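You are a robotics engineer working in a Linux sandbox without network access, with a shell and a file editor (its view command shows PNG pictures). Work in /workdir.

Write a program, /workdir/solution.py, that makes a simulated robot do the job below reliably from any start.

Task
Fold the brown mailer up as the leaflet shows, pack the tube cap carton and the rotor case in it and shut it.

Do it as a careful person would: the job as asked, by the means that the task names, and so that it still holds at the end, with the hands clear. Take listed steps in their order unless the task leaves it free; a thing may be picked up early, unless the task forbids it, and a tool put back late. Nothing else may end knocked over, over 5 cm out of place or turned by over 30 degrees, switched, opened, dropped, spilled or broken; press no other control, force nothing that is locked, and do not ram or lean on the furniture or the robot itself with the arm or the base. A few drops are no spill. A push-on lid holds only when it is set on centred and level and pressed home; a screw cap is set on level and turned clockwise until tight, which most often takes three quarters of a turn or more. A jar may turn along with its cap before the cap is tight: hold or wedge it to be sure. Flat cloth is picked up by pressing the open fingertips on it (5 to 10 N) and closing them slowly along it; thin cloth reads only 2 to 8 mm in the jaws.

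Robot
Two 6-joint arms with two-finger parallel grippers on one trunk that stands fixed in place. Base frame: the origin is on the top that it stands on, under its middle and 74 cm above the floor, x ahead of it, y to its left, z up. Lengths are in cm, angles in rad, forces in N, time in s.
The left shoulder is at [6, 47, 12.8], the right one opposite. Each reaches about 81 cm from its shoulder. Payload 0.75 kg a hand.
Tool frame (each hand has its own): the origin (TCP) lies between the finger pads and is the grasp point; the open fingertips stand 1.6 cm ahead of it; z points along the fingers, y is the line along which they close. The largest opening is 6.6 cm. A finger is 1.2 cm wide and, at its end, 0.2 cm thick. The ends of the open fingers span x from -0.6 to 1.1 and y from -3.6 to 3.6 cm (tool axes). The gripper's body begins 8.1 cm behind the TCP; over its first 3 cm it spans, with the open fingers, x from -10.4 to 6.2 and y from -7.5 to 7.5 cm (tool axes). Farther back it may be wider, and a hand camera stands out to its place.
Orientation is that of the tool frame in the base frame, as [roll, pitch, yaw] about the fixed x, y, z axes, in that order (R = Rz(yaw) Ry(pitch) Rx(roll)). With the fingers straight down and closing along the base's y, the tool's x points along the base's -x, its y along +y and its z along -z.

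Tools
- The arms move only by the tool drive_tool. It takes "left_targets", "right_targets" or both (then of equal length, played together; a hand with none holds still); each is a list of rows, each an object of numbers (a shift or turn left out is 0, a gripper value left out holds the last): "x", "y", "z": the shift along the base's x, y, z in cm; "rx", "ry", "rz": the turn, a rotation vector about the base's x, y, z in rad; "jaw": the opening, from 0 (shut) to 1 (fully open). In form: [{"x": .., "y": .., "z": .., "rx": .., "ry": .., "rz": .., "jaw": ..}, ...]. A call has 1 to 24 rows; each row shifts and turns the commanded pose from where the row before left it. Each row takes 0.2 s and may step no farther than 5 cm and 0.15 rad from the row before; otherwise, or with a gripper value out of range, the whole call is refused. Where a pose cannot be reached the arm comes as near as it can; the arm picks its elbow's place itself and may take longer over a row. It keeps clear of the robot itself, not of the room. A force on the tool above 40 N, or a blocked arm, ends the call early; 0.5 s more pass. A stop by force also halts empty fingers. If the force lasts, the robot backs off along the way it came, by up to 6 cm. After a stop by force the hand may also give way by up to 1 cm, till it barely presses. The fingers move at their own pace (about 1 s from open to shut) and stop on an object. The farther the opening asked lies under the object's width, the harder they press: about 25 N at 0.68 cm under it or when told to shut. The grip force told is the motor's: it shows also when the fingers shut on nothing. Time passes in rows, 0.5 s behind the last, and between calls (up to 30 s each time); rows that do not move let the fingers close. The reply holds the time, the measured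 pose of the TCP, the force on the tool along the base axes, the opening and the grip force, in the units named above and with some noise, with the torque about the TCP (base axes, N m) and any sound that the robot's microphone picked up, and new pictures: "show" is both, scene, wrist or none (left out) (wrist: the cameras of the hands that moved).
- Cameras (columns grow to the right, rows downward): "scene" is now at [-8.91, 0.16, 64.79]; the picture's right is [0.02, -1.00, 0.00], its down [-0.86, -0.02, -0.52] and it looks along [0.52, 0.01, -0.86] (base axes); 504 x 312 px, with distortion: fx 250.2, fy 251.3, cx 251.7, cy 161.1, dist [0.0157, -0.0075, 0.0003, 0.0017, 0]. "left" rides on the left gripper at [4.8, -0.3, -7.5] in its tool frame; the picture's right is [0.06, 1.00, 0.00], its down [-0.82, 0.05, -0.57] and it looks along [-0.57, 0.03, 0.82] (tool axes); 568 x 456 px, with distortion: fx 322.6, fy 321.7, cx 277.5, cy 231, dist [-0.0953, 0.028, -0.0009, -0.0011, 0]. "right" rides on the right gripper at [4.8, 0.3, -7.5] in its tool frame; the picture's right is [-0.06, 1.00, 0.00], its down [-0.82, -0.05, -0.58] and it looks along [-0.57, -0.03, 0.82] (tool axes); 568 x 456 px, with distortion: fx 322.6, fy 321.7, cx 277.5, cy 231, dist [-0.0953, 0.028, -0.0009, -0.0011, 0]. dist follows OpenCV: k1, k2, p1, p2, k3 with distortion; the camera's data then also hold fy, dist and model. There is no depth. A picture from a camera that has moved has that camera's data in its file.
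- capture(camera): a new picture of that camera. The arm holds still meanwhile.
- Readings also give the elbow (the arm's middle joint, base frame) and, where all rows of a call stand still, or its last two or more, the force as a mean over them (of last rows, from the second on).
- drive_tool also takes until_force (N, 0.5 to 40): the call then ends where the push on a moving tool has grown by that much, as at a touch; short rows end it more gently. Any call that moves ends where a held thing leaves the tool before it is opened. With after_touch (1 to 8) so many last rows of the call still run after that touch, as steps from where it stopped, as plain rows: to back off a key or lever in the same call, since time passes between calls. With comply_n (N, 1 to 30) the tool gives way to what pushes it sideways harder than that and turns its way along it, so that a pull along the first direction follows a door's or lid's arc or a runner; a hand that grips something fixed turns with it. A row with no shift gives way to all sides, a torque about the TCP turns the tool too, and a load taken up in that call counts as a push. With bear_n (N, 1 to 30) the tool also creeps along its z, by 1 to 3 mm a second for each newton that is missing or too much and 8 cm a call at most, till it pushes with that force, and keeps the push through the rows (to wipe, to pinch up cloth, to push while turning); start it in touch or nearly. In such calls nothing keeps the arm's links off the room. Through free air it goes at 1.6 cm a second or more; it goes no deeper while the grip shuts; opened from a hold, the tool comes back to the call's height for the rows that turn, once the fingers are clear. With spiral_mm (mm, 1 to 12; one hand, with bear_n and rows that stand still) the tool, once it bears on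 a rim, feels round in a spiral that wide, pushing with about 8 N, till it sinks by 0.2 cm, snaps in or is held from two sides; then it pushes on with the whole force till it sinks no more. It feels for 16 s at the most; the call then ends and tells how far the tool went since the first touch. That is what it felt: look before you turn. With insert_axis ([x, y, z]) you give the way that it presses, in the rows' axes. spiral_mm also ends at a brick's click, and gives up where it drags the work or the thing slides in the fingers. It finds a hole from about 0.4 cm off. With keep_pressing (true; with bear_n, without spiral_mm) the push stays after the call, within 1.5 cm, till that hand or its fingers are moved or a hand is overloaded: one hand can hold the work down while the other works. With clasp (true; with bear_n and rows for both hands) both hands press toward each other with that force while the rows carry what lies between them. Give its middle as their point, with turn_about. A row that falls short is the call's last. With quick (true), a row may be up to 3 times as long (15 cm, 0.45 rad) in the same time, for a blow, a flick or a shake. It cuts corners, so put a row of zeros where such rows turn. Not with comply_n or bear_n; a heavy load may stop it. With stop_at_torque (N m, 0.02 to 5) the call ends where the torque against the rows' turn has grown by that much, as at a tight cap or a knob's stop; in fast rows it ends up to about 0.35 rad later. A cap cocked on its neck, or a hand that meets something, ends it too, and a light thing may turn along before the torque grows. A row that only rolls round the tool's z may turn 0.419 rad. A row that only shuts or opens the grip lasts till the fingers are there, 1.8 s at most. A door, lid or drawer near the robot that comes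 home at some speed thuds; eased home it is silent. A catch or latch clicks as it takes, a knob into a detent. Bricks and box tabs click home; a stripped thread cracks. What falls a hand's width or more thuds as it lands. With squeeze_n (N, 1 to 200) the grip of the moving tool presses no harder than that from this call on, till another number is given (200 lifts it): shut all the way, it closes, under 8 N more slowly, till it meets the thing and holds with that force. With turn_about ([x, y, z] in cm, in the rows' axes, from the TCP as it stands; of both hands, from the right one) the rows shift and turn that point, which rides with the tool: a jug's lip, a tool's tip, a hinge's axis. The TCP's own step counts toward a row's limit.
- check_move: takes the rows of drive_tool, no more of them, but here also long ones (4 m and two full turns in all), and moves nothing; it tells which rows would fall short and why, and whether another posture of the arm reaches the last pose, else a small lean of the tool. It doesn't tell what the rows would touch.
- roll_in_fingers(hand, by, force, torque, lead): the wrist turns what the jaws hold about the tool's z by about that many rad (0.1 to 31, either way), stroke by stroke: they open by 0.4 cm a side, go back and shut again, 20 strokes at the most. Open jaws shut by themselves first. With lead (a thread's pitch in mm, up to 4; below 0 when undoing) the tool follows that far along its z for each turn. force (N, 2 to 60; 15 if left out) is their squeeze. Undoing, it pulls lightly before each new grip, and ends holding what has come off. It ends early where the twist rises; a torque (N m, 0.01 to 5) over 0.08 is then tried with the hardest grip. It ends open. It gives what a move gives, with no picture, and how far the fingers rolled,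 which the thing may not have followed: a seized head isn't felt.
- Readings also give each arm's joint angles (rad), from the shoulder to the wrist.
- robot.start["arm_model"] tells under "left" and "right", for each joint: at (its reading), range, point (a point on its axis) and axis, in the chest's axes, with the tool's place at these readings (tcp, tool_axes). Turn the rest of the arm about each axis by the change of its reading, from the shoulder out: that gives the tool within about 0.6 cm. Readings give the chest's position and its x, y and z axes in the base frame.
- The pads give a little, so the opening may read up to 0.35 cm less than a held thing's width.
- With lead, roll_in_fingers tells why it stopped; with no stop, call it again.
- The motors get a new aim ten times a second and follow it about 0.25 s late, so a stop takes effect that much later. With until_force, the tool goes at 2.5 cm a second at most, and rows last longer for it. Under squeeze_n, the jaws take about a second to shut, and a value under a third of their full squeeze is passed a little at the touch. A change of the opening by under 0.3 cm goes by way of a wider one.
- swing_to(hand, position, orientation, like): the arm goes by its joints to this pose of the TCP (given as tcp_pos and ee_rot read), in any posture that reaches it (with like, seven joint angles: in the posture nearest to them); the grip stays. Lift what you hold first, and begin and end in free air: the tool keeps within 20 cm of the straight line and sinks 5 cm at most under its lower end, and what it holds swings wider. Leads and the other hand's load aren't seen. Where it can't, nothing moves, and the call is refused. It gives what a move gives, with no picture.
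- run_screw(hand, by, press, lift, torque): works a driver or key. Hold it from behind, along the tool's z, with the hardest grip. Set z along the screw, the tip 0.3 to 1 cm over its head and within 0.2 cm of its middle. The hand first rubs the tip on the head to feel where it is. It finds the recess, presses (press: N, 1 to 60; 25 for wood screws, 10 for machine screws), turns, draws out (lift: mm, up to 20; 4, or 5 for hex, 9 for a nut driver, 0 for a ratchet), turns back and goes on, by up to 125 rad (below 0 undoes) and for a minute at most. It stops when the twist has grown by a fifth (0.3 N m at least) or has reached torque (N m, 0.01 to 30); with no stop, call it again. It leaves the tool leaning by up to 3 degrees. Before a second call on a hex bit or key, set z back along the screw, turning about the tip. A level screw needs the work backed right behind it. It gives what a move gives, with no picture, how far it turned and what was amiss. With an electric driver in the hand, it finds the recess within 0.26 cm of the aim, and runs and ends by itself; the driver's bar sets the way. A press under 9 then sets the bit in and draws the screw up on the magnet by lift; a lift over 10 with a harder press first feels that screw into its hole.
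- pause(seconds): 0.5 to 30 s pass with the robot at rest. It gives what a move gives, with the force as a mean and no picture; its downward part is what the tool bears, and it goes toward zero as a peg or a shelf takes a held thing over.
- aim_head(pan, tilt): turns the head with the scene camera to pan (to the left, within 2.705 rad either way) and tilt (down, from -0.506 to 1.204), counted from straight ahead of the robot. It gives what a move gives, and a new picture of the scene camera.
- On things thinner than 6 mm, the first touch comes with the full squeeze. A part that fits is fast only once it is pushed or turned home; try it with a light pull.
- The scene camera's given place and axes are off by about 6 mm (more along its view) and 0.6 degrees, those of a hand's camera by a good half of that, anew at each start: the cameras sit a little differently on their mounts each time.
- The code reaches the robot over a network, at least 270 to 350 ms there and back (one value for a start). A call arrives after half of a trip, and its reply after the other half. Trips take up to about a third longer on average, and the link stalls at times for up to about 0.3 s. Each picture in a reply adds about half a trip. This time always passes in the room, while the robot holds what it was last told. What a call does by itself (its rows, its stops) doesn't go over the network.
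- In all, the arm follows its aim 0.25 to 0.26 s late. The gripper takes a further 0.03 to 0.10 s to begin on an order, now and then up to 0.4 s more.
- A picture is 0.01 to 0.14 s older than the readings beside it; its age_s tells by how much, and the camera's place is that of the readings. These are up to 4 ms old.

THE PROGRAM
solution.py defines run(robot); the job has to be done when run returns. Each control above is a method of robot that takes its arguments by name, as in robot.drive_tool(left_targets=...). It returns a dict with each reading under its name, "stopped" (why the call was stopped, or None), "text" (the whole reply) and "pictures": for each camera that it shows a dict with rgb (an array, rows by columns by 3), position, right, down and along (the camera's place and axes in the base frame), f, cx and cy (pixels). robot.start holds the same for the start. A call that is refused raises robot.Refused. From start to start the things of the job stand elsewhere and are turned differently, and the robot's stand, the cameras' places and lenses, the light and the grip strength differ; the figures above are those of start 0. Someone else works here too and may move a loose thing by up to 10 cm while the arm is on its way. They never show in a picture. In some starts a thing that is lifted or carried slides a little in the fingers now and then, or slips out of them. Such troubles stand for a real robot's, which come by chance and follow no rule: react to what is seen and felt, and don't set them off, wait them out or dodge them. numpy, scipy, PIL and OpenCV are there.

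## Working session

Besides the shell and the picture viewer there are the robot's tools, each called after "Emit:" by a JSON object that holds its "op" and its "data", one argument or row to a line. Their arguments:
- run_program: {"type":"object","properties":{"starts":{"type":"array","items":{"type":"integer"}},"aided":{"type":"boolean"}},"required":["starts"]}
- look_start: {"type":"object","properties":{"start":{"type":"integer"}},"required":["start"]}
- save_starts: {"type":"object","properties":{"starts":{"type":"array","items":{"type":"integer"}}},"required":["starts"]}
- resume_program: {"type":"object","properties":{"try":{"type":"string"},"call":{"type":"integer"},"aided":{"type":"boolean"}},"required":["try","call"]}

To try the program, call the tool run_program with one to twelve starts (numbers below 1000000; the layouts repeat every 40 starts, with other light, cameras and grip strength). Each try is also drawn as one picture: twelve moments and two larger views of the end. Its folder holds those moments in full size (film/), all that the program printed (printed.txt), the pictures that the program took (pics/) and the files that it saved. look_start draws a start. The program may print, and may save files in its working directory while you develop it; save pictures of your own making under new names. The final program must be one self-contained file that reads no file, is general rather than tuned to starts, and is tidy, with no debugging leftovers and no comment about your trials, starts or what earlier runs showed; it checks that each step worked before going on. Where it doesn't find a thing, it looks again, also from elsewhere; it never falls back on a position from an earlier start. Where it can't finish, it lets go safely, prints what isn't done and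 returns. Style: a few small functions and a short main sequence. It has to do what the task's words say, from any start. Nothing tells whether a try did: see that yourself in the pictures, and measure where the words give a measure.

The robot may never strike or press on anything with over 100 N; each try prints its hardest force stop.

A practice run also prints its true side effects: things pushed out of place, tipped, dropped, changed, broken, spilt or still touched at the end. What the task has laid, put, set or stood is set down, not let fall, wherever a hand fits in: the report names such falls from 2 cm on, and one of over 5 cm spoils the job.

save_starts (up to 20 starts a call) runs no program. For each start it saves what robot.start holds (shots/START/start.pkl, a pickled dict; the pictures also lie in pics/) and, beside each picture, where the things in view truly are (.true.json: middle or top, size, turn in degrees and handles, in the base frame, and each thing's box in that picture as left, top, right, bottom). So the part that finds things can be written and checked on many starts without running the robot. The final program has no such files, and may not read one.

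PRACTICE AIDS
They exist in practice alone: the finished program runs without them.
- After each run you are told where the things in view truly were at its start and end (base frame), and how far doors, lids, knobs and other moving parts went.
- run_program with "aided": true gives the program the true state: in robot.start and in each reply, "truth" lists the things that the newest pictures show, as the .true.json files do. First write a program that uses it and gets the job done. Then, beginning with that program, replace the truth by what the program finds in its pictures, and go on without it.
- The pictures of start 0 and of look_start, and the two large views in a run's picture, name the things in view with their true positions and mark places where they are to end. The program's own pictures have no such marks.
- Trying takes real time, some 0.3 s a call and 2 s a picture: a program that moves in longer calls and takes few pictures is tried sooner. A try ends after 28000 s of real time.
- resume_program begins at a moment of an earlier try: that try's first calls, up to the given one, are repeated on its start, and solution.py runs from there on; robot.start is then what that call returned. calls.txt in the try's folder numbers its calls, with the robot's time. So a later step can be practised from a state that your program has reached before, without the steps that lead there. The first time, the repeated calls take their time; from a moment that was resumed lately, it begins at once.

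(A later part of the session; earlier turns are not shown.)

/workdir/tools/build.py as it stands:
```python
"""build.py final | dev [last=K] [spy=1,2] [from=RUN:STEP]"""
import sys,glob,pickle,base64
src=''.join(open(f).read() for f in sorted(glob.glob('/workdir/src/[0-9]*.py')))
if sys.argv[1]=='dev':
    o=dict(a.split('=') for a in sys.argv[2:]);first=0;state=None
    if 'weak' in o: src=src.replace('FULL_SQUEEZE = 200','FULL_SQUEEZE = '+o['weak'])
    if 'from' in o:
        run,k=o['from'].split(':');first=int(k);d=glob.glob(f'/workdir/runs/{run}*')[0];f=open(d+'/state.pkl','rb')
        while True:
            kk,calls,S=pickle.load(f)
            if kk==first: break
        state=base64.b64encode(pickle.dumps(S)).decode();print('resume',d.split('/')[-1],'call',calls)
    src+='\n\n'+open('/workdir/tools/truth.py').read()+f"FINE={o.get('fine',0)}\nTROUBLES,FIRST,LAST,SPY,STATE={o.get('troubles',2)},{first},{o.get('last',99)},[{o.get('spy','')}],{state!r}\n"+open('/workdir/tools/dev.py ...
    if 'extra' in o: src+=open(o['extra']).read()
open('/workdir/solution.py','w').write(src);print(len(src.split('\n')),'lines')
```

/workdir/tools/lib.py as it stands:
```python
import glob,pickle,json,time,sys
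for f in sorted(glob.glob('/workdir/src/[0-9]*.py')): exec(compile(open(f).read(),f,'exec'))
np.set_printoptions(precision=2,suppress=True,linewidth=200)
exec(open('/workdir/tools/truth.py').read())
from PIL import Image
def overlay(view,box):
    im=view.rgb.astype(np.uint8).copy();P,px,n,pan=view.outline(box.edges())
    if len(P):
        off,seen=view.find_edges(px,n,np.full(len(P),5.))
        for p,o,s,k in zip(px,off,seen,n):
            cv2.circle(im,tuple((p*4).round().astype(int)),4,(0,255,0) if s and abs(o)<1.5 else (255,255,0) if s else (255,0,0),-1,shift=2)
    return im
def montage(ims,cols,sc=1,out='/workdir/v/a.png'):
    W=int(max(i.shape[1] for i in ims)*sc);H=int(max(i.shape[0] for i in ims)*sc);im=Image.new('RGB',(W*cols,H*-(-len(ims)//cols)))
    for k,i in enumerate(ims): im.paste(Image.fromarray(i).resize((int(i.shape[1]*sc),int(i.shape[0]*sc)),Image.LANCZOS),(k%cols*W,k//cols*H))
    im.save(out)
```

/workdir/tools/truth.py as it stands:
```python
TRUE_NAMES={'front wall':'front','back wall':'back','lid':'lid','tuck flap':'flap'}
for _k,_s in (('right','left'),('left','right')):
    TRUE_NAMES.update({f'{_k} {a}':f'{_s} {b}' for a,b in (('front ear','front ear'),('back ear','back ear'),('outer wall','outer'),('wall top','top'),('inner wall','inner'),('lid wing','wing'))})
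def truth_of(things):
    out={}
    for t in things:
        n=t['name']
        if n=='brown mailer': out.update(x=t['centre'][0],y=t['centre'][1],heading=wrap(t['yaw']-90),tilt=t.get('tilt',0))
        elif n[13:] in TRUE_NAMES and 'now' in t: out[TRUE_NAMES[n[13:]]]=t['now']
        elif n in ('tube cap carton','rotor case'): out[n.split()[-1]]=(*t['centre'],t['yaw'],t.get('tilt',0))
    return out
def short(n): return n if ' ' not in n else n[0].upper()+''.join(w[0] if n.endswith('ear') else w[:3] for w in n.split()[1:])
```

View /tmp/m.png

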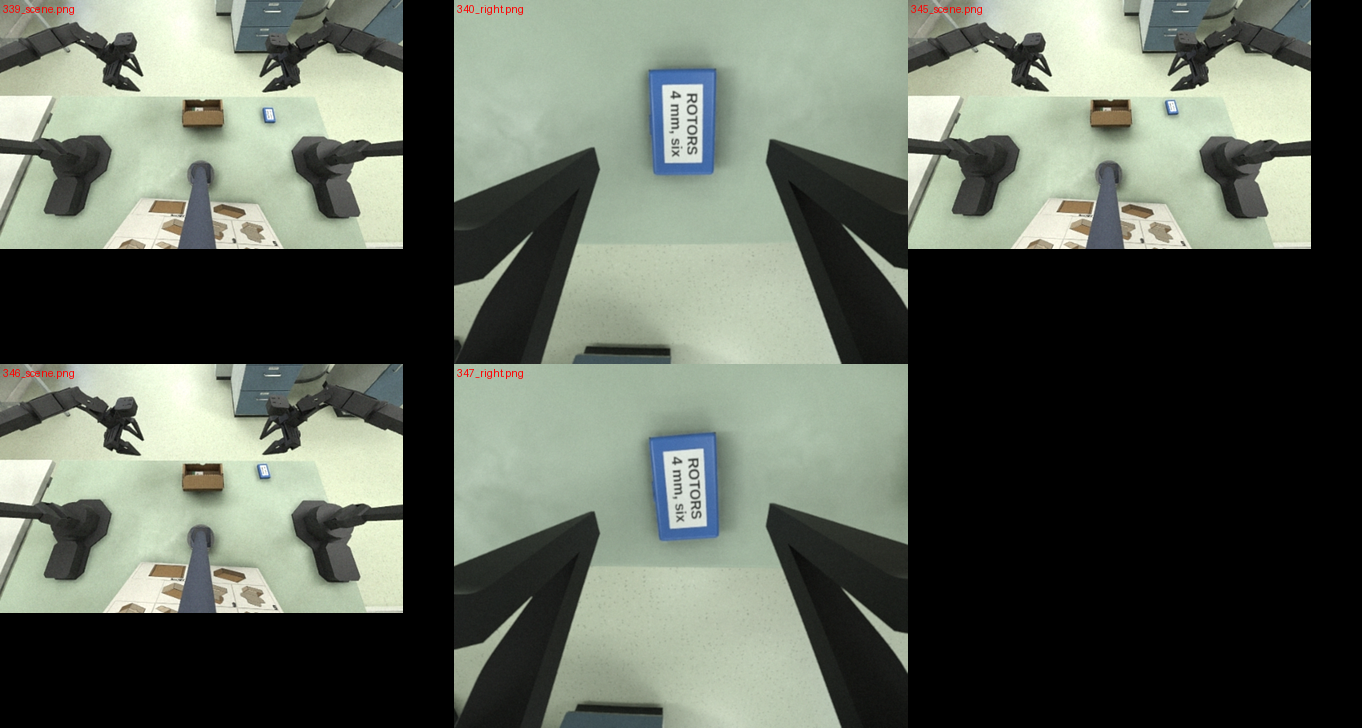

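```bash
cd /workdir && timeout 400 python3 tools/dry.py 35,36 -q 2>&1 | grep -v "carry:133\|SWING\|Lwin: 0.7\|win: 1.0" | cut -c1-200 | tail -22; python3 tools/build.py final && cp solution.py v/final_091.py && python3 -m py_compile solution.py
```

```text
layout 35
   pull carton [18.9 39.1]
767  bear:68<put:104<put:78 l {item:back: 0.7, item:lid: 0.7, fi:Lfe: 0.8, fi:Lout: 0.8, fi:Ltop: 0.2, fi:Linn: 0.2}
771  put:109<put:78<stow:156 l {item:back: 0.7, fi:Lfe: 0.8, fi:Lout: 0.8, fi:Ltop: 0.2, fi:Linn: 0.2}
800  bear:68<put:104<put:78 r {item:back: 0.7, item:lid: 0.7, fi:Rfe: 0.9, fi:Rout: 0.8, fi:Rtop: 0.1, fi:Rinn: 0.1}
804  put:109<put:78<stow:156 r {item:back: 0.7, fi:Rfe: 0.9, fi:Rout: 0.8, fi:Rtop: 0.1, fi:Rinn: 0.1}
The mailer is folded, packed and shut.
layout 36
757  bear:68<put:104<put:78 l {item:back: 0.7, item:lid: 0.7, fi:Lfe: 0.8, fi:Lout: 0.8, fi:Ltop: 0.2, fi:Linn: 0.2}
760  put:109<put:78<stow:156 l {item:back: 0.7, fi:Lfe: 0.8, fi:Lout: 0.8, fi:Ltop: 0.2, fi:Linn: 0.2}
790  bear:68<put:104<put:78 r {item:back: 0.7, item:lid: 0.7, fi:Rfe: 0.9, fi:Rout: 0.8, fi:Rtop: 0.1, fi:Rinn: 0.1}
793  put:109<put:78<stow:156 r {item:back: 0.7, fi:Rfe: 0.9, fi:Rout: 0.8, fi:Rtop: 0.1, fi:Rinn: 0.1}
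The mailer is folded, packed and shut.
1517 lines
```

Emit:
{"op": "run_program", "data": {
  "starts": [155,156,164,126,128,130,131,132,133,135,143,150]
}}

```text
start 155: the program ran to its end; ended at 1055 s after 336 calls; force stops 0; side effects: none; picture: runs/092_start155/film.png
truly, at the start (base frame, cm): brown mailer middle [14.5, 2.4, 0.2], turned 112.0 degrees; tube cap carton middle [18.9, 39.1, 0.9], turned -10.0 degrees; brown mailer inside top [14.1, 2.2, 0.3], turned 112.0 degrees; rotor case middle [8.4, -27.0, 0.9], turned -113.0 degrees; brown mailer left front ear middle [25.8, -4.1, 0.2], turned to -0.0 degrees (shut 90.0, open 0.0); brown mailer left wall top middle [20.0, -11.1, 0.2], turned to -0.0 degrees (shut 90.0, open 0.0); brown mailer left inner wall middle [21.3, -14.1, 0.2], turned to -0.0 degrees (shut 90.0, open 0.0); brown mailer left outer wall middle [18.8, -8.1, 0.2], turned to -0.0 degrees (shut 90.0, open 0.0); brown mailer front wall middle [22.0, 5.4, 0.2], turned to 0.0 degrees (shut 90.0, open 0.0); brown mailer left back ear middle [11.0, -10.1, 0.2], turned to 0.0 degrees (shut 90.0, open 0.0); brown mailer right front ear middle [18.0, 14.9, 0.2], turned to -0.0 degrees (shut 90.0, open 0.0); brown mailer back wall middle [7.0, -0.7, 0.2], turned to -0.0 degrees (shut 90.0, open 0.0); brown mailer right outer wall middle [10.2, 12.8, 0.2], turned to -0.0 degrees (shut 90.0, open 0.0); brown mailer right wall top middle [9.0, 15.9, 0.2], turned to -0.0 degrees (shut 90.0, open 0.0); brown mailer right inner wall middle [7.7, 18.8, 0.2], turned to -0.0 degrees (shut 90.0, open 0.0); brown mailer left lid wing middle [3.2, -12.4, 0.2], turned to 0.0 degrees (shut 90.0, open 0.0)
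truly, at the end (base frame, cm): brown mailer left wall top middle [25.8, -7.7, 6.0], turned to 91.5 degrees (shut 90.0, open 0.0); brown mailer right wall top middle [26.1, 8.3, 6.0], turned to 95.0 degrees (shut 90.0, open 0.0); brown mailer left outer wall middle [25.8, -8.0, 3.1], turned to 89.5 degrees (shut 90.0, open 0.0); brown mailer right outer wall middle [26.1, 8.7, 3.1], turned to 89.5 degrees (shut 90.0, open 0.0); brown mailer left lid wing middle [25.7, -6.9, 3.7], turned to 89.0 degrees (shut 90.0, open 0.0); brown mailer left inner wall middle [25.8, -7.3, 3.2], turned to 87.8 degrees (shut 90.0, open 0.0); brown mailer right lid wing middle [26.0, 7.6, 3.7], turned to 89.2 degrees (shut 90.0, open 0.0); brown mailer right inner wall middle [26.1, 8.0, 3.1], turned to 84.3 degrees (shut 90.0, open 0.0); brown mailer lid middle [25.9, 0.3, 5.8], turned to 91.3 degrees (shut 90.0, open 0.0); brown mailer front wall middle [31.1, 0.3, 3.1], turned to 89.2 degrees (shut 90.0, open 0.0); brown mailer tuck flap middle [30.8, 0.3, 3.0], turned to 88.3 degrees (shut 90.0, open 0.0); brown mailer back wall middle [20.9, 0.4, 3.1], turned to 91.2 degrees (shut 90.0, open 0.0)
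truly, parts that move: brown mailer left front ear turns from 90 (shut) to 0 (open) degrees: -0 at the start, -2.2 to 142 on the way, 89.4 at the end; brown mailer left wall top turns from 90 (shut) to 0 (open) degrees: -0 at the start, -2.6 to 95.3 on the way, 91.5 at the end; brown mailer left inner wall turns from 90 (shut) to 0 (open) degrees: -0 at the start, -0 to 108.1 on the way, 87.8 at the end; brown mailer left outer wall turns from 90 (shut) to 0 (open) degrees: -0 at the start, -1.8 to 90.4 on the way, 89.5 at the end; brown mailer front wall turns from 90 (shut) to 0 (open) degrees: 0 at the start, 0 to 123.9 on the way, 89.2 at the end; brown mailer left back ear turns from 90 (shut) to 0 (open) degrees: 0 at the start, -4.6 to 144.4 on the way, 89.4 at the end; brown mailer right front ear turns from 90 (shut) to 0 (open) degrees: -0 at the start, -0.2 to 146.3 on the way, 89.5 at the end; brown mailer back wall turns from 90 (shut) to 0 (open) degrees: -0 at the start, -0.1 to 91.2 on the way, 91.2 at the end
The mailer is folded, packed and shut.

start 156: the program ran to its end; ended at 1031 s after 329 calls; force stops 0; side effects: none; picture: runs/092_start156/film.png
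truly, at the start (base frame, cm): brown mailer middle [16.3, -9.4, 0.2], turned 105.0 degrees; tube cap carton middle [0.0, 23.3, 0.9], turned -102.0 degrees; brown mailer inside top [15.9, -9.5, 0.3], turned 105.0 degrees; rotor case middle [7.6, -31.3, 0.9], turned 63.0 degrees; brown mailer left inner wall middle [21.0, -26.6, 0.2], turned to -0.0 degrees (shut 90.0, open 0.0); brown mailer left wall top middle [20.2, -23.5, 0.2], turned to -0.0 degrees (shut 90.0, open 0.0); brown mailer left front ear middle [26.7, -17.2, 0.2], turned to -0.0 degrees (shut 90.0, open 0.0); brown mailer left outer wall middle [19.3, -20.3, 0.2], turned to -0.0 degrees (shut 90.0, open 0.0); brown mailer left back ear middle [11.3, -21.4, 0.2], turned to 0.0 degrees (shut 90.0, open 0.0); brown mailer front wall middle [24.1, -7.3, 0.2], turned to 0.0 degrees (shut 90.0, open 0.0)
truly, at the end (base frame, cm): brown mailer right wall top middle [25.0, 8.4, 6.0], turned to 94.9 degrees (shut 90.0, open 0.0); brown mailer left wall top middle [25.4, -7.6, 6.0], turned to 93.3 degrees (shut 90.0, open 0.0); brown mailer right outer wall middle [25.0, 8.7, 3.1], turned to 89.6 degrees (shut 90.0, open 0.0); brown mailer right lid wing middle [24.9, 7.5, 3.7], turned to 91.6 degrees (shut 90.0, open 0.0); brown mailer left outer wall middle [25.4, -8.0, 3.1], turned to 89.5 degrees (shut 90.0, open 0.0); brown mailer right inner wall middle [25.0, 8.0, 3.1], turned to 84.4 degrees (shut 90.0, open 0.0); brown mailer left lid wing middle [25.2, -6.8, 3.7], turned to 91.4 degrees (shut 90.0, open 0.0); brown mailer left inner wall middle [25.4, -7.2, 3.1], turned to 86.0 degrees (shut 90.0, open 0.0); brown mailer lid middle [25.1, 0.4, 5.8], turned to 91.4 degrees (shut 90.0, open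 0.0); brown mailer front wall middle [30.4, 0.5, 3.1], turned to 89.2 degrees (shut 90.0, open 0.0); brown mailer tuck flap middle [30.1, 0.5, 3.0], turned to 88.2 degrees (shut 90.0, open 0.0); brown mailer back wall middle [20.1, 0.3, 3.1], turned to 91.2 degrees (shut 90.0, open 0.0)
truly, parts that move: brown mailer left inner wall turns from 90 (shut) to 0 (open) degrees: -0 at the start, -0 to 101 on the way, 86 at the end; brown mailer left wall top turns from 90 (shut) to 0 (open) degrees: -0 at the start, -1.9 to 94.9 on the way, 93.3 at the end; brown mailer left front ear turns from 90 (shut) to 0 (open) degrees: -0 at the start, -0.5 to 144.1 on the way, 89.4 at the end; brown mailer left outer wall turns from 90 (shut) to 0 (open) degrees: -0 at the start, -1.2 to 90.4 on the way, 89.5 at the end; brown mailer left back ear turns from 90 (shut) to 0 (open) degrees: 0 at the start, -4.2 to 144.5 on the way, 89.4 at the end; brown mailer front wall turns from 90 (shut) to 0 (open) degrees: 0 at the start, 0 to 124.7 on the way, 89.2 at the end; brown mailer right front ear turns from 90 (shut) to 0 (open) degrees: -0 at the start, -1 to 146.5 on the way, 89.5 at the end; brown mailer right inner wall turns from 90 (shut) to 0 (open) degrees: -0 at the start, -0 to 105.7 on the way, 84.4 at the end
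The mailer is folded, packed and shut.

start 164: the program ran to its end; ended at 1064 s after 333 calls; force stops 0; side effects: none; picture: runs/092_start164/film.png
truly, at the start (base frame, cm): brown mailer middle [23.6, 5.7, 0.2], turned 69.0 degrees; tube cap carton middle [23.2, 37.9, 0.9], turned 106.0 degrees; brown mailer inside top [23.2, 5.8, 0.3], turned 69.0 degrees; rotor case middle [13.9, -31.7, 0.9], turned 147.0 degrees; brown mailer left front ear middle [27.4, -6.7, 0.2], turned to -0.0 degrees (shut 90.0, open 0.0); brown mailer front wall middle [31.2, 2.8, 0.2], turned to 0.0 degrees (shut 90.0, open 0.0); brown mailer right inner wall middle [29.9, 22.3, 0.2], turned to -0.0 degrees (shut 90.0, open 0.0); brown mailer left outer wall middle [19.6, -4.9, 0.2], turned to -0.0 degrees (shut 90.0, open 0.0); brown mailer right wall top middle [28.8, 19.3, 0.2], turned to -0.0 degrees (shut 90.0, open 0.0); brown mailer left wall top middle [18.4, -8.0, 0.2], turned to -0.0 degrees (shut 90.0, open 0.0); brown mailer left inner wall middle [17.3, -11.0, 0.2], turned to -0.0 degrees (shut 90.0, open 0.0); brown mailer right outer wall middle [27.6, 16.2, 0.2], turned to -0.0 degrees (shut 90.0, open 0.0); brown mailer right front ear middle [34.7, 12.4, 0.2], turned to -0.0 degrees (shut 90.0, open 0.0); brown mailer right back ear middle [19.8, 18.1, 0.2], turned to 0.0 degrees (shut 90.0, open 0.0); brown mailer left back ear middle [12.5, -1.1, 0.2], turned to 0.0 degrees (shut 90.0, open 0.0); brown mailer back wall middle [16.0, 8.5, 0.2], turned to -0.0 degrees (shut 90.0, open 0.0)
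truly, at the end (base frame, cm): brown mailer left wall top middle [25.3, -9.1, 6.1], turned to 87.7 degrees (shut 90.0, open 0.0); brown mailer right wall top middle [25.7, 6.9, 6.1], turned to 86.2 degrees (shut 90.0, open 0.0); brown mailer left outer wall middle [25.3, -9.5, 3.1], turned to 89.5 degrees (shut 90.0, open 0.0); brown mailer left lid wing middle [25.2, -8.3, 3.7], turned to 91.1 degrees (shut 90.0, open 0.0); brown mailer left inner wall middle [25.3, -8.7, 3.2], turned to 91.6 degrees (shut 90.0, open 0.0); brown mailer right outer wall middle [25.7, 7.2, 3.1], turned to 89.5 degrees (shut 90.0, open 0.0); brown mailer right lid wing middle [25.6, 6.1, 3.7], turned to 89.9 degrees (shut 90.0, open 0.0); brown mailer right inner wall middle [25.7, 6.5, 3.2], turned to 93.0 degrees (shut 90.0, open 0.0); brown mailer lid middle [25.5, -1.1, 5.8], turned to 91.8 degrees (shut 90.0, open 0.0); brown mailer front wall middle [30.7, -1.2, 3.1], turned to 89.6 degrees (shut 90.0, open 0.0); brown mailer tuck flap middle [30.4, -1.2, 3.0], turned to 87.7 degrees (shut 90.0, open 0.0); brown mailer back wall middle [20.4, -1.0, 3.1], turned to 90.8 degrees (shut 90.0, open 0.0)
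truly, parts that move: brown mailer left front ear turns from 90 (shut) to 0 (open) degrees: -0 at the start, -0.1 to 145.1 on the way, 89.4 at the end; brown mailer front wall turns from 90 (shut) to 0 (open) degrees: 0 at the start, 0 to 123.6 on the way, 89.6 at the end; brown mailer right inner wall turns from 90 (shut) to 0 (open) degrees: -0 at the start, -0 to 107 on the way, 93 at the end; brown mailer left outer wall turns from 90 (shut) to 0 (open) degrees: -0 at the start, -0.9 to 90.4 on the way, 89.5 at the end; brown mailer right wall top turns from 90 (shut) to 0 (open) degrees: -0 at the start, -1.5 to 99.2 on the way, 86.2 at the end; brown mailer left wall top turns from 90 (shut) to 0 (open) degrees: -0 at the start, -1 to 99.8 on the way, 87.7 at the end; brown mailer left inner wall turns from 90 (shut) to 0 (open) degrees: -0 at the start, -0 to 100.4 on the way, 91.6 at the end; brown mailer right outer wall turns from 90 (shut) to 0 (open) degrees: -0 at the start, -0.2 to 90.5 on the way, 89.5 at the end
crease_wing (left): it did not take.
The mailer is folded, packed and shut.

start 126: the program ran to its end; ended at 1084 s after 347 calls; force stops 0; side effects: none; picture: runs/092_start126/film.png
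truly, at the start (base frame, cm): brown mailer middle [24.6, 4.0, 0.2], turned 75.0 degrees; tube cap carton middle [1.7, 22.1, 0.9], turned 12.0 degrees; brown mailer inside top [24.2, 4.1, 0.3], turned 75.0 degrees; rotor case middle [27.3, -23.2, 0.9], turned -112.0 degrees; brown mailer left front ear middle [29.6, -8.0, 0.2], turned to -0.0 degrees (shut 90.0, open 0.0); brown mailer right inner wall middle [29.3, 21.2, 0.2], turned to -0.0 degrees (shut 90.0, open 0.0); brown mailer right wall top middle [28.5, 18.1, 0.2], turned to -0.0 degrees (shut 90.0, open 0.0); brown mailer left outer wall middle [21.6, -6.9, 0.2], turned to -0.0 degrees (shut 90.0, open 0.0); brown mailer left wall top middle [20.8, -10.1, 0.2], turned to -0.0 degrees (shut 90.0, open 0.0); brown mailer right outer wall middle [27.6, 14.9, 0.2], turned to -0.0 degrees (shut 90.0, open 0.0); brown mailer front wall middle [32.4, 1.9, 0.2], turned to 0.0 degrees (shut 90.0, open 0.0); brown mailer left inner wall middle [19.9, -13.1, 0.2], turned to -0.0 degrees (shut 90.0, open 0.0); brown mailer right front ear middle [35.0, 11.8, 0.2], turned to -0.0 degrees (shut 90.0, open 0.0); brown mailer right back ear middle [19.6, 16.0, 0.2], turned to 0.0 degrees (shut 90.0, open 0.0); brown mailer left back ear middle [14.2, -3.8, 0.2], turned to 0.0 degrees (shut 90.0, open 0.0); brown mailer right lid wing middle [11.6, 17.3, 0.2], turned to 0.0 degrees (shut 90.0, open 0.0)
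truly, at the end (base frame, cm): brown mailer right wall top middle [26.0, 7.9, 6.0], turned to 94.7 degrees (shut 90.0, open 0.0); brown mailer left wall top middle [25.0, -8.1, 6.0], turned to 93.3 degrees (shut 90.0, open 0.0); brown mailer right outer wall middle [26.0, 8.2, 3.1], turned to 89.6 degrees (shut 90.0, open 0.0); brown mailer left outer wall middle [24.9, -8.4, 3.1], turned to 89.5 degrees (shut 90.0, open 0.0); brown mailer right lid wing middle [25.9, 7.0, 3.7], turned to 91.7 degrees (shut 90.0, open 0.0); brown mailer right inner wall middle [26.0, 7.5, 3.1], turned to 84.6 degrees (shut 90.0, open 0.0); brown mailer left lid wing middle [24.9, -7.3, 3.7], turned to 90.0 degrees (shut 90.0, open 0.0); brown mailer left inner wall middle [25.0, -7.7, 3.1], turned to 86.0 degrees (shut 90.0, open 0.0); brown mailer lid middle [25.5, -0.1, 5.8], turned to 91.4 degrees (shut 90.0, open 0.0); brown mailer front wall middle [30.7, -0.4, 3.1], turned to 89.2 degrees (shut 90.0, open 0.0); brown mailer tuck flap middle [30.4, -0.4, 3.0], turned to 88.1 degrees (shut 90.0, open 0.0); brown mailer back wall middle [20.4, 0.2, 3.1], turned to 91.2 degrees (shut 90.0, open 0.0)
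truly, parts that move: brown mailer left front ear turns from 90 (shut) to 0 (open) degrees: -0 at the start, -0.6 to 146 on the way, 89.4 at the end; brown mailer right inner wall turns from 90 (shut) to 0 (open) degrees: -0 at the start, -0 to 111.1 on the way, 84.6 at the end; brown mailer right wall top turns from 90 (shut) to 0 (open) degrees: -0 at the start, -1.2 to 99.2 on the way, 94.7 at the end; brown mailer left outer wall turns from 90 (shut) to 0 (open) degrees: -0 at the start, -0.5 to 90.5 on the way, 89.5 at the end; brown mailer left wall top turns from 90 (shut) to 0 (open) degrees: -0 at the start, -2.7 to 97.4 on the way, 93.3 at the end; brown mailer right outer wall turns from 90 (shut) to 0 (open) degrees: -0 at the start, -0.2 to 90.4 on the way, 89.6 at the end; brown mailer front wall turns from 90 (shut) to 0 (open) degrees: 0 at the start, 0 to 121.4 on the way, 89.2 at the end; brown mailer left inner wall turns from 90 (shut) to 0 (open) degrees: -0 at the start, -0 to 104.1 on the way, 86 at the end
pack (case): the right hand missed its grip.
The mailer is folded, packed and shut.

start 128: the program ran to its end; ended at 1058 s after 342 calls; force stops 0; side effects: none; picture: runs/092_start128/film.png
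truly, at the start (base frame, cm): brown mailer middle [15.4, 2.5, 0.2], turned 126.0 degrees; tube cap carton middle [13.7, 34.7, 0.9], turned -112.0 degrees; brown mailer inside top [15.1, 2.3, 0.3], turned 126.0 degrees; rotor case middle [14.6, -25.7, 0.9], turned -44.0 degrees; brown mailer left inner wall middle [25.8, -11.9, 0.2], turned to -0.0 degrees (shut 90.0, open 0.0); brown mailer left front ear middle [27.9, -1.1, 0.2], turned to -0.0 degrees (shut 90.0, open 0.0); brown mailer left wall top middle [23.9, -9.3, 0.2], turned to -0.0 degrees (shut 90.0, open 0.0); brown mailer left outer wall middle [22.0, -6.6, 0.2], turned to -0.0 degrees (shut 90.0, open 0.0); brown mailer right front ear middle [15.9, 15.5, 0.2], turned to -0.0 degrees (shut 90.0, open 0.0); brown mailer front wall middle [22.0, 7.2, 0.2], turned to 0.0 degrees (shut 90.0, open 0.0); brown mailer left back ear middle [15.0, -10.4, 0.2], turned to 0.0 degrees (shut 90.0, open 0.0); brown mailer back wall middle [8.8, -2.2, 0.2], turned to -0.0 degrees (shut 90.0, open 0.0); brown mailer right outer wall middle [8.8, 11.7, 0.2], turned to -0.0 degrees (shut 90.0, open 0.0); brown mailer left lid wing middle [7.8, -14.4, 0.2], turned to 0.0 degrees (shut 90.0, open 0.0); brown mailer right wall top middle [6.9, 14.4, 0.2], turned to -0.0 degrees (shut 90.0, open 0.0); brown mailer right inner wall middle [5.0, 17.0, 0.2], turned to -0.0 degrees (shut 90.0, open 0.0)
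truly, at the end (base frame, cm): brown mailer left wall top middle [25.4, -8.9, 6.0], turned to 93.9 degrees (shut 90.0, open 0.0); brown mailer right wall top middle [26.2, 7.1, 6.0], turned to 94.3 degrees (shut 90.0, open 0.0); brown mailer left outer wall middle [25.4, -9.2, 3.1], turned to 89.5 degrees (shut 90.0, open 0.0); brown mailer left lid wing middle [25.3, -8.1, 3.7], turned to 90.1 degrees (shut 90.0, open 0.0); brown mailer left inner wall middle [25.4, -8.5, 3.1], turned to 85.4 degrees (shut 90.0, open 0.0); brown mailer right outer wall middle [26.2, 7.5, 3.1], turned to 89.5 degrees (shut 90.0, open 0.0); brown mailer right lid wing middle [26.1, 6.2, 3.7], turned to 92.0 degrees (shut 90.0, open 0.0); brown mailer right inner wall middle [26.2, 6.8, 3.1], turned to 85.0 degrees (shut 90.0, open 0.0); brown mailer lid middle [25.8, -0.9, 5.8], turned to 91.4 degrees (shut 90.0, open 0.0); brown mailer front wall middle [31.0, -1.1, 3.1], turned to 89.2 degrees (shut 90.0, open 0.0); brown mailer tuck flap middle [30.7, -1.1, 3.0], turned to 88.1 degrees (shut 90.0, open 0.0); brown mailer back wall middle [20.7, -0.6, 3.1], turned to 91.2 degrees (shut 90.0, open 0.0)
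truly, parts that move: brown mailer left inner wall turns from 90 (shut) to 0 (open) degrees: -0 at the start, -0 to 99.6 on the way, 85.4 at the end; brown mailer left front ear turns from 90 (shut) to 0 (open) degrees: -0 at the start, -0.7 to 145.5 on the way, 89.4 at the end; brown mailer left wall top turns from 90 (shut) to 0 (open) degrees: -0 at the start, -3 to 96.5 on the way, 93.9 at the end; brown mailer left outer wall turns from 90 (shut) to 0 (open) degrees: -0 at the start, -0.6 to 90.4 on the way, 89.5 at the end; brown mailer right front ear turns from 90 (shut) to 0 (open) degrees: -0 at the start, -1.9 to 146.5 on the way, 90 at the end; brown mailer front wall turns from 90 (shut) to 0 (open) degrees: 0 at the start, 0 to 124.3 on the way, 89.2 at the end; brown mailer left back ear turns from 90 (shut) to 0 (open) degrees: 0 at the start, -5.1 to 145.4 on the way, 89.4 at the end; brown mailer back wall turns from 90 (shut) to 0 (open) degrees: -0 at the start, -0.1 to 91.2 on the way, 91.2 at the end
The mailer is folded, packed and shut.

start 130: the program ran to its end; ended at 1017 s after 324 calls; force stops 0; side effects: none; picture: runs/092_start130/film.png
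truly, at the start (base frame, cm): brown mailer middle [18.0, -0.1, 0.2], turned 111.0 degrees; tube cap carton middle [20.0, 29.5, 0.9], turned -12.0 degrees; brown mailer inside top [17.6, -0.3, 0.3], turned 111.0 degrees; rotor case middle [5.2, -26.1, 0.9], turned -104.0 degrees; brown mailer left inner wall middle [24.3, -16.7, 0.2], turned to -0.0 degrees (shut 90.0, open 0.0); brown mailer left wall top middle [23.2, -13.8, 0.2], turned to -0.0 degrees (shut 90.0, open 0.0); brown mailer left front ear middle [29.1, -6.9, 0.2], turned to -0.0 degrees (shut 90.0, open 0.0); brown mailer left outer wall middle [22.0, -10.7, 0.2], turned to -0.0 degrees (shut 90.0, open 0.0); brown mailer right front ear middle [21.7, 12.3, 0.2], turned to -0.0 degrees (shut 90.0, open 0.0); brown mailer left back ear middle [14.2, -12.5, 0.2], turned to 0.0 degrees (shut 90.0, open 0.0); brown mailer front wall middle [25.5, 2.8, 0.2], turned to 0.0 degrees (shut 90.0, open 0.0); brown mailer back wall middle [10.4, -3.0, 0.2], turned to -0.0 degrees (shut 90.0, open 0.0); brown mailer right outer wall middle [13.9, 10.4, 0.2], turned to -0.0 degrees (shut 90.0, open 0.0); brown mailer left lid wing middle [6.3, -14.6, 0.2], turned to 0.0 degrees (shut 90.0, open 0.0); brown mailer right wall top middle [12.8, 13.5, 0.2], turned to -0.0 degrees (shut 90.0, open 0.0); brown mailer right inner wall middle [11.6, 16.5, 0.2], turned to -0.0 degrees (shut 90.0, open 0.0)
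truly, at the end (base frame, cm): brown mailer left wall top middle [26.7, -8.3, 6.1], turned to 87.9 degrees (shut 90.0, open 0.0); brown mailer right wall top middle [27.0, 7.8, 6.0], turned to 94.7 degrees (shut 90.0, open 0.0); brown mailer left outer wall middle [26.7, -8.6, 3.1], turned to 89.5 degrees (shut 90.0, open 0.0); brown mailer right outer wall middle [27.0, 8.1, 3.1], turned to 89.6 degrees (shut 90.0, open 0.0); brown mailer left lid wing middle [26.6, -7.4, 3.7], turned to 91.8 degrees (shut 90.0, open 0.0); brown mailer left inner wall middle [26.7, -7.9, 3.2], turned to 91.4 degrees (shut 90.0, open 0.0); brown mailer right lid wing middle [26.8, 6.9, 3.7], turned to 91.8 degrees (shut 90.0, open 0.0); brown mailer right inner wall middle [27.0, 7.4, 3.1], turned to 84.6 degrees (shut 90.0, open 0.0); brown mailer lid middle [26.8, -0.3, 5.8], turned to 91.7 degrees (shut 90.0, open 0.0); brown mailer front wall middle [32.0, -0.3, 3.1], turned to 89.4 degrees (shut 90.0, open 0.0); brown mailer back wall middle [21.7, -0.2, 3.1], turned to 91.0 degrees (shut 90.0, open 0.0)
truly, parts that move: brown mailer left inner wall turns from 90 (shut) to 0 (open) degrees: -0 at the start, -0 to 106.1 on the way, 91.4 at the end; brown mailer left wall top turns from 90 (shut) to 0 (open) degrees: -0 at the start, -3.5 to 100.8 on the way, 87.9 at the end; brown mailer left front ear turns from 90 (shut) to 0 (open) degrees: -0 at the start, -0.2 to 145 on the way, 89.4 at the end; brown mailer left outer wall turns from 90 (shut) to 0 (open) degrees: -0 at the start, -0.7 to 90.4 on the way, 89.5 at the end; brown mailer right front ear turns from 90 (shut) to 0 (open) degrees: -0 at the start, -1.2 to 146 on the way, 89.8 at the end; brown mailer left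 back ear turns from 90 (shut) to 0 (open) degrees: 0 at the start, -6 to 139 on the way, 89.4 at the end; brown mailer front wall turns from 90 (shut) to 0 (open) degrees: 0 at the start, 0 to 123.9 on the way, 89.4 at the end; brown mailer back wall turns from 90 (shut) to 0 (open) degrees: -0 at the start, -0.1 to 91.2 on the way, 91 at the end
The mailer is folded, packed and shut.

start 131: the program ran to its end; ended at 1054 s after 336 calls; force stops 0; side effects: none; picture: runs/092_start131/film.png
truly, at the start (base frame, cm): brown mailer middle [19.7, 3.1, 0.2], turned 85.0 degrees; tube cap carton middle [13.9, 28.9, 0.9], turned 72.0 degrees; brown mailer inside top [19.3, 3.2, 0.3], turned 85.0 degrees; rotor case middle [11.4, -29.1, 0.9], turned -106.0 degrees; brown mailer left front ear middle [26.7, -7.8, 0.2], turned to -0.0 degrees (shut 90.0, open 0.0); brown mailer left outer wall middle [18.6, -8.1, 0.2], turned to -0.0 degrees (shut 90.0, open 0.0); brown mailer front wall middle [27.7, 2.4, 0.2], turned to 0.0 degrees (shut 90.0, open 0.0); brown mailer left wall top middle [18.3, -11.4, 0.2], turned to -0.0 degrees (shut 90.0, open 0.0); brown mailer left inner wall middle [18.0, -14.6, 0.2], turned to -0.0 degrees (shut 90.0, open 0.0); brown mailer left back ear middle [10.8, -6.3, 0.2], turned to 0.0 degrees (shut 90.0, open 0.0); brown mailer right front ear middle [28.6, 12.6, 0.2], turned to -0.0 degrees (shut 90.0, open 0.0); brown mailer back wall middle [11.6, 3.9, 0.2], turned to -0.0 degrees (shut 90.0, open 0.0); brown mailer right outer wall middle [20.8, 14.4, 0.2], turned to -0.0 degrees (shut 90.0, open 0.0); brown mailer right wall top middle [21.1, 17.6, 0.2], turned to -0.0 degrees (shut 90.0, open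 0.0); brown mailer right inner wall middle [21.4, 20.8, 0.2], turned to -0.0 degrees (shut 90.0, open 0.0); brown mailer left lid wing middle [2.8, -4.7, 0.2], turned to 0.0 degrees (shut 90.0, open 0.0)
truly, at the end (base frame, cm): brown mailer right wall top middle [24.9, 7.9, 6.1], turned to 83.7 degrees (shut 90.0, open 0.0); brown mailer left wall top middle [24.2, -8.1, 6.1], turned to 88.5 degrees (shut 90.0, open 0.0); brown mailer right outer wall middle [24.9, 8.3, 3.1], turned to 89.6 degrees (shut 90.0, open 0.0); brown mailer right inner wall middle [24.9, 7.5, 3.3], turned to 95.5 degrees (shut 90.0, open 0.0); brown mailer right lid wing middle [24.6, 7.1, 3.7], turned to 90.8 degrees (shut 90.0, open 0.0); brown mailer left outer wall middle [24.2, -8.4, 3.1], turned to 89.5 degrees (shut 90.0, open 0.0); brown mailer left lid wing middle [24.0, -7.2, 3.7], turned to 91.0 degrees (shut 90.0, open 0.0); brown mailer left inner wall middle [24.2, -7.7, 3.2], turned to 90.8 degrees (shut 90.0, open 0.0); brown mailer lid middle [24.4, -0.1, 5.8], turned to 93.0 degrees (shut 90.0, open 0.0); brown mailer front wall middle [29.7, -0.3, 3.1], turned to 90.9 degrees (shut 90.0, open 0.0); brown mailer tuck flap middle [29.4, -0.3, 3.0], turned to 86.4 degrees (shut 90.0, open 0.0); brown mailer back wall middle [19.4, 0.1, 3.1], turned to 89.6 degrees (shut 90.0, open 0.0)
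truly, parts that move: brown mailer left front ear turns from 90 (shut) to 0 (open) degrees: -0 at the start, -0.2 to 145.9 on the way, 89.4 at the end; brown mailer left outer wall turns from 90 (shut) to 0 (open) degrees: -0 at the start, -1.1 to 90.5 on the way, 89.5 at the end; brown mailer front wall turns from 90 (shut) to 0 (open) degrees: 0 at the start, 0 to 124.1 on the way, 90.9 at the end; brown mailer left wall top turns from 90 (shut) to 0 (open) degrees: -0 at the start, -2.8 to 102.5 on the way, 88.5 at the end; brown mailer left inner wall turns from 90 (shut) to 0 (open) degrees: -0 at the start, -0 to 109.2 on the way, 90.8 at the end; brown mailer left back ear turns from 90 (shut) to 0 (open) degrees: 0 at the start, -4 to 146.8 on the way, 89.4 at the end; brown mailer right front ear turns from 90 (shut) to 0 (open) degrees: -0 at the start, -0.2 to 144.2 on the way, 89.9 at the end; brown mailer back wall turns from 90 (shut) to 0 (open) degrees: -0 at the start, -0.1 to 90.2 on the way, 89.6 at the end
crease_inner_wall (right): it did not take.
The mailer is folded, packed and shut.

start 132: the program ran to its end; ended at 1004 s after 327 calls; force stops 0; side effects: none; picture: runs/092_start132/film.png
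truly, at the start (base frame, cm): brown mailer middle [17.2, -1.2, 0.2], turned 60.0 degrees; tube cap carton middle [16.7, 20.4, 0.9], turned 70.0 degrees; brown mailer inside top [16.9, -1.0, 0.3], turned 60.0 degrees; rotor case middle [21.9, -24.5, 0.9], turned -39.0 degrees; brown mailer right front ear middle [29.3, 3.6, 0.2], turned to -0.0 degrees (shut 90.0, open 0.0); brown mailer right inner wall middle [26.1, 14.1, 0.2], turned to -0.0 degrees (shut 90.0, open 0.0); brown mailer right wall top middle [24.5, 11.4, 0.2], turned to -0.0 degrees (shut 90.0, open 0.0); brown mailer right outer wall middle [22.9, 8.5, 0.2], turned to -0.0 degrees (shut 90.0, open 0.0); brown mailer front wall middle [24.2, -5.3, 0.2], turned to 0.0 degrees (shut 90.0, open 0.0); brown mailer left front ear middle [19.0, -14.1, 0.2], turned to -0.0 degrees (shut 90.0, open 0.0); brown mailer right back ear middle [15.5, 11.6, 0.2], turned to 0.0 degrees (shut 90.0, open 0.0); brown mailer left outer wall middle [11.6, -11.0, 0.2], turned to -0.0 degrees (shut 90.0, open 0.0); brown mailer left wall top middle [9.9, -13.9, 0.2], turned to -0.0 degrees (shut 90.0, open 0.0); brown mailer left inner wall middle [8.3, -16.6, 0.2], turned to -0.0 degrees (shut 90.0, open 0.0); brown mailer back wall middle [10.2, 2.8, 0.2], turned to -0.0 degrees (shut 90.0, open 0.0); brown mailer right lid wing middle [8.0, 14.9, 0.2], turned to 0.0 degrees (shut 90.0, open 0.0)
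truly, at the end (base frame, cm): brown mailer left wall top middle [25.2, -9.0, 6.0], turned to 93.3 degrees (shut 90.0, open 0.0); brown mailer right wall top middle [26.3, 7.0, 6.0], turned to 95.0 degrees (shut 90.0, open 0.0); brown mailer left outer wall middle [25.2, -9.3, 3.1], turned to 89.5 degrees (shut 90.0, open 0.0); brown mailer left lid wing middle [25.1, -8.1, 3.7], turned to 91.4 degrees (shut 90.0, open 0.0); brown mailer left inner wall middle [25.2, -8.6, 3.1], turned to 86.0 degrees (shut 90.0, open 0.0); brown mailer right outer wall middle [26.3, 7.3, 3.1], turned to 89.5 degrees (shut 90.0, open 0.0); brown mailer right lid wing middle [26.1, 6.1, 3.7], turned to 91.6 degrees (shut 90.0, open 0.0); brown mailer right inner wall middle [26.3, 6.6, 3.1], turned to 84.2 degrees (shut 90.0, open 0.0); brown mailer lid middle [25.7, -1.0, 5.8], turned to 91.5 degrees (shut 90.0, open 0.0); brown mailer front wall middle [30.9, -1.4, 3.1], turned to 89.2 degrees (shut 90.0, open 0.0); brown mailer tuck flap middle [30.6, -1.3, 3.0], turned to 88.1 degrees (shut 90.0, open 0.0); brown mailer back wall middle [20.7, -0.7, 3.1], turned to 91.2 degrees (shut 90.0, open 0.0)
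truly, parts that move: brown mailer right front ear turns from 90 (shut) to 0 (open) degrees: -0 at the start, -0.2 to 144.7 on the way, 89.4 at the end; brown mailer right inner wall turns from 90 (shut) to 0 (open) degrees: -0 at the start, -0 to 98.5 on the way, 84.2 at the end; brown mailer right wall top turns from 90 (shut) to 0 (open) degrees: -0 at the start, -0.4 to 99.2 on the way, 95 at the end; brown mailer right outer wall turns from 90 (shut) to 0 (open) degrees: -0 at the start, -0.2 to 90.5 on the way, 89.5 at the end; brown mailer front wall turns from 90 (shut) to 0 (open) degrees: 0 at the start, 0 to 124.5 on the way, 89.2 at the end; brown mailer left front ear turns from 90 (shut) to 0 (open) degrees: -0 at the start, -0.3 to 145.3 on the way, 89.4 at the end; brown mailer right back ear turns from 90 (shut) to 0 (open) degrees: 0 at the start, -5.7 to 140.9 on the way, 89.5 at the end; brown mailer left outer wall turns from 90 (shut) to 0 (open) degrees: -0 at the start, -1.4 to 90.5 on the way, 89.5 at the end
The mailer is folded, packed and shut.

start 133: the program ran to its end; ended at 1026 s after 338 calls; force stops 0; side effects: none; picture: runs/092_start133/film.png
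truly, at the start (base frame, cm): brown mailer middle [14.1, -0.9, 0.2], turned 115.0 degrees; tube cap carton middle [14.9, 26.1, 0.9], turned 24.0 degrees; brown mailer inside top [13.8, -1.1, 0.3], turned 115.0 degrees; rotor case middle [5.2, -27.7, 0.9], turned -33.0 degrees; brown mailer left inner wall middle [21.5, -17.1, 0.2], turned to -0.0 degrees (shut 90.0, open 0.0); brown mailer front wall middle [21.4, 2.4, 0.2], turned to 0.0 degrees (shut 90.0, open 0.0); brown mailer right front ear middle [17.1, 11.7, 0.2], turned to -0.0 degrees (shut 90.0, open 0.0); brown mailer left wall top middle [20.2, -14.2, 0.2], turned to -0.0 degrees (shut 90.0, open 0.0); brown mailer left front ear middle [25.6, -6.9, 0.2], turned to -0.0 degrees (shut 90.0, open 0.0); brown mailer left outer wall middle [18.8, -11.2, 0.2], turned to -0.0 degrees (shut 90.0, open 0.0); brown mailer right outer wall middle [9.4, 9.4, 0.2], turned to -0.0 degrees (shut 90.0, open 0.0); brown mailer right wall top middle [8.0, 12.3, 0.2], turned to -0.0 degrees (shut 90.0, open 0.0); brown mailer left back ear middle [11.1, -13.5, 0.2], turned to 0.0 degrees (shut 90.0, open 0.0); brown mailer right inner wall middle [6.7, 15.2, 0.2], turned to -0.0 degrees (shut 90.0, open 0.0); brown mailer back wall middle [6.7, -4.3, 0.2], turned to -0.0 degrees (shut 90.0, open 0.0); brown mailer right back ear middle [2.6, 5.1, 0.2], turned to 0.0 degrees (shut 90.0, open 0.0)
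truly, at the end (base frame, cm): brown mailer left wall top middle [25.4, -8.6, 6.1], turned to 88.5 degrees (shut 90.0, open 0.0); brown mailer right wall top middle [26.8, 7.4, 6.0], turned to 94.5 degrees (shut 90.0, open 0.0); brown mailer left outer wall middle [25.4, -8.9, 3.1], turned to 89.5 degrees (shut 90.0, open 0.0); brown mailer left lid wing middle [25.4, -7.7, 3.7], turned to 90.6 degrees (shut 90.0, open 0.0); brown mailer left inner wall middle [25.5, -8.2, 3.2], turned to 90.8 degrees (shut 90.0, open 0.0); brown mailer right outer wall middle [26.9, 7.8, 3.1], turned to 89.6 degrees (shut 90.0, open 0.0); brown mailer right lid wing middle [26.6, 6.6, 3.7], turned to 90.3 degrees (shut 90.0, open 0.0); brown mailer right inner wall middle [26.8, 7.1, 3.1], turned to 84.8 degrees (shut 90.0, open 0.0); brown mailer lid middle [26.1, -0.6, 5.8], turned to 91.6 degrees (shut 90.0, open 0.0); brown mailer front wall middle [31.3, -1.0, 3.1], turned to 89.4 degrees (shut 90.0, open 0.0); brown mailer tuck flap middle [31.0, -1.0, 3.0], turned to 87.9 degrees (shut 90.0, open 0.0); brown mailer back wall middle [21.1, -0.1, 3.1], turned to 91.0 degrees (shut 90.0, open 0.0)
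truly, parts that move: brown mailer left inner wall turns from 90 (shut) to 0 (open) degrees: -0 at the start, -0 to 109.4 on the way, 90.8 at the end; brown mailer front wall turns from 90 (shut) to 0 (open) degrees: 0 at the start, 0 to 123.1 on the way, 89.4 at the end; brown mailer right front ear turns from 90 (shut) to 0 (open) degrees: -0 at the start, -0.5 to 145.4 on the way, 89.7 at the end; brown mailer left wall top turns from 90 (shut) to 0 (open) degrees: -0 at the start, -1.9 to 99.4 on the way, 88.5 at the end; brown mailer left front ear turns from 90 (shut) to 0 (open) degrees: -0 at the start, -0.5 to 145.5 on the way, 89.4 at the end; brown mailer left outer wall turns from 90 (shut) to 0 (open) degrees: -0 at the start, -0.4 to 90.4 on the way, 89.5 at the end; brown mailer right outer wall turns from 90 (shut) to 0 (open) degrees: -0 at the start, -0.2 to 90.4 on the way, 89.6 at the end; brown mailer right wall top turns from 90 (shut) to 0 (open) degrees: -0 at the start, -0.8 to 101.9 on the way, 94.5 at the end
The mailer is folded, packed and shut.

start 135: the program ran to its end; ended at 1021 s after 338 calls; force stops 0; side effects: none; picture: runs/092_start135/film.png
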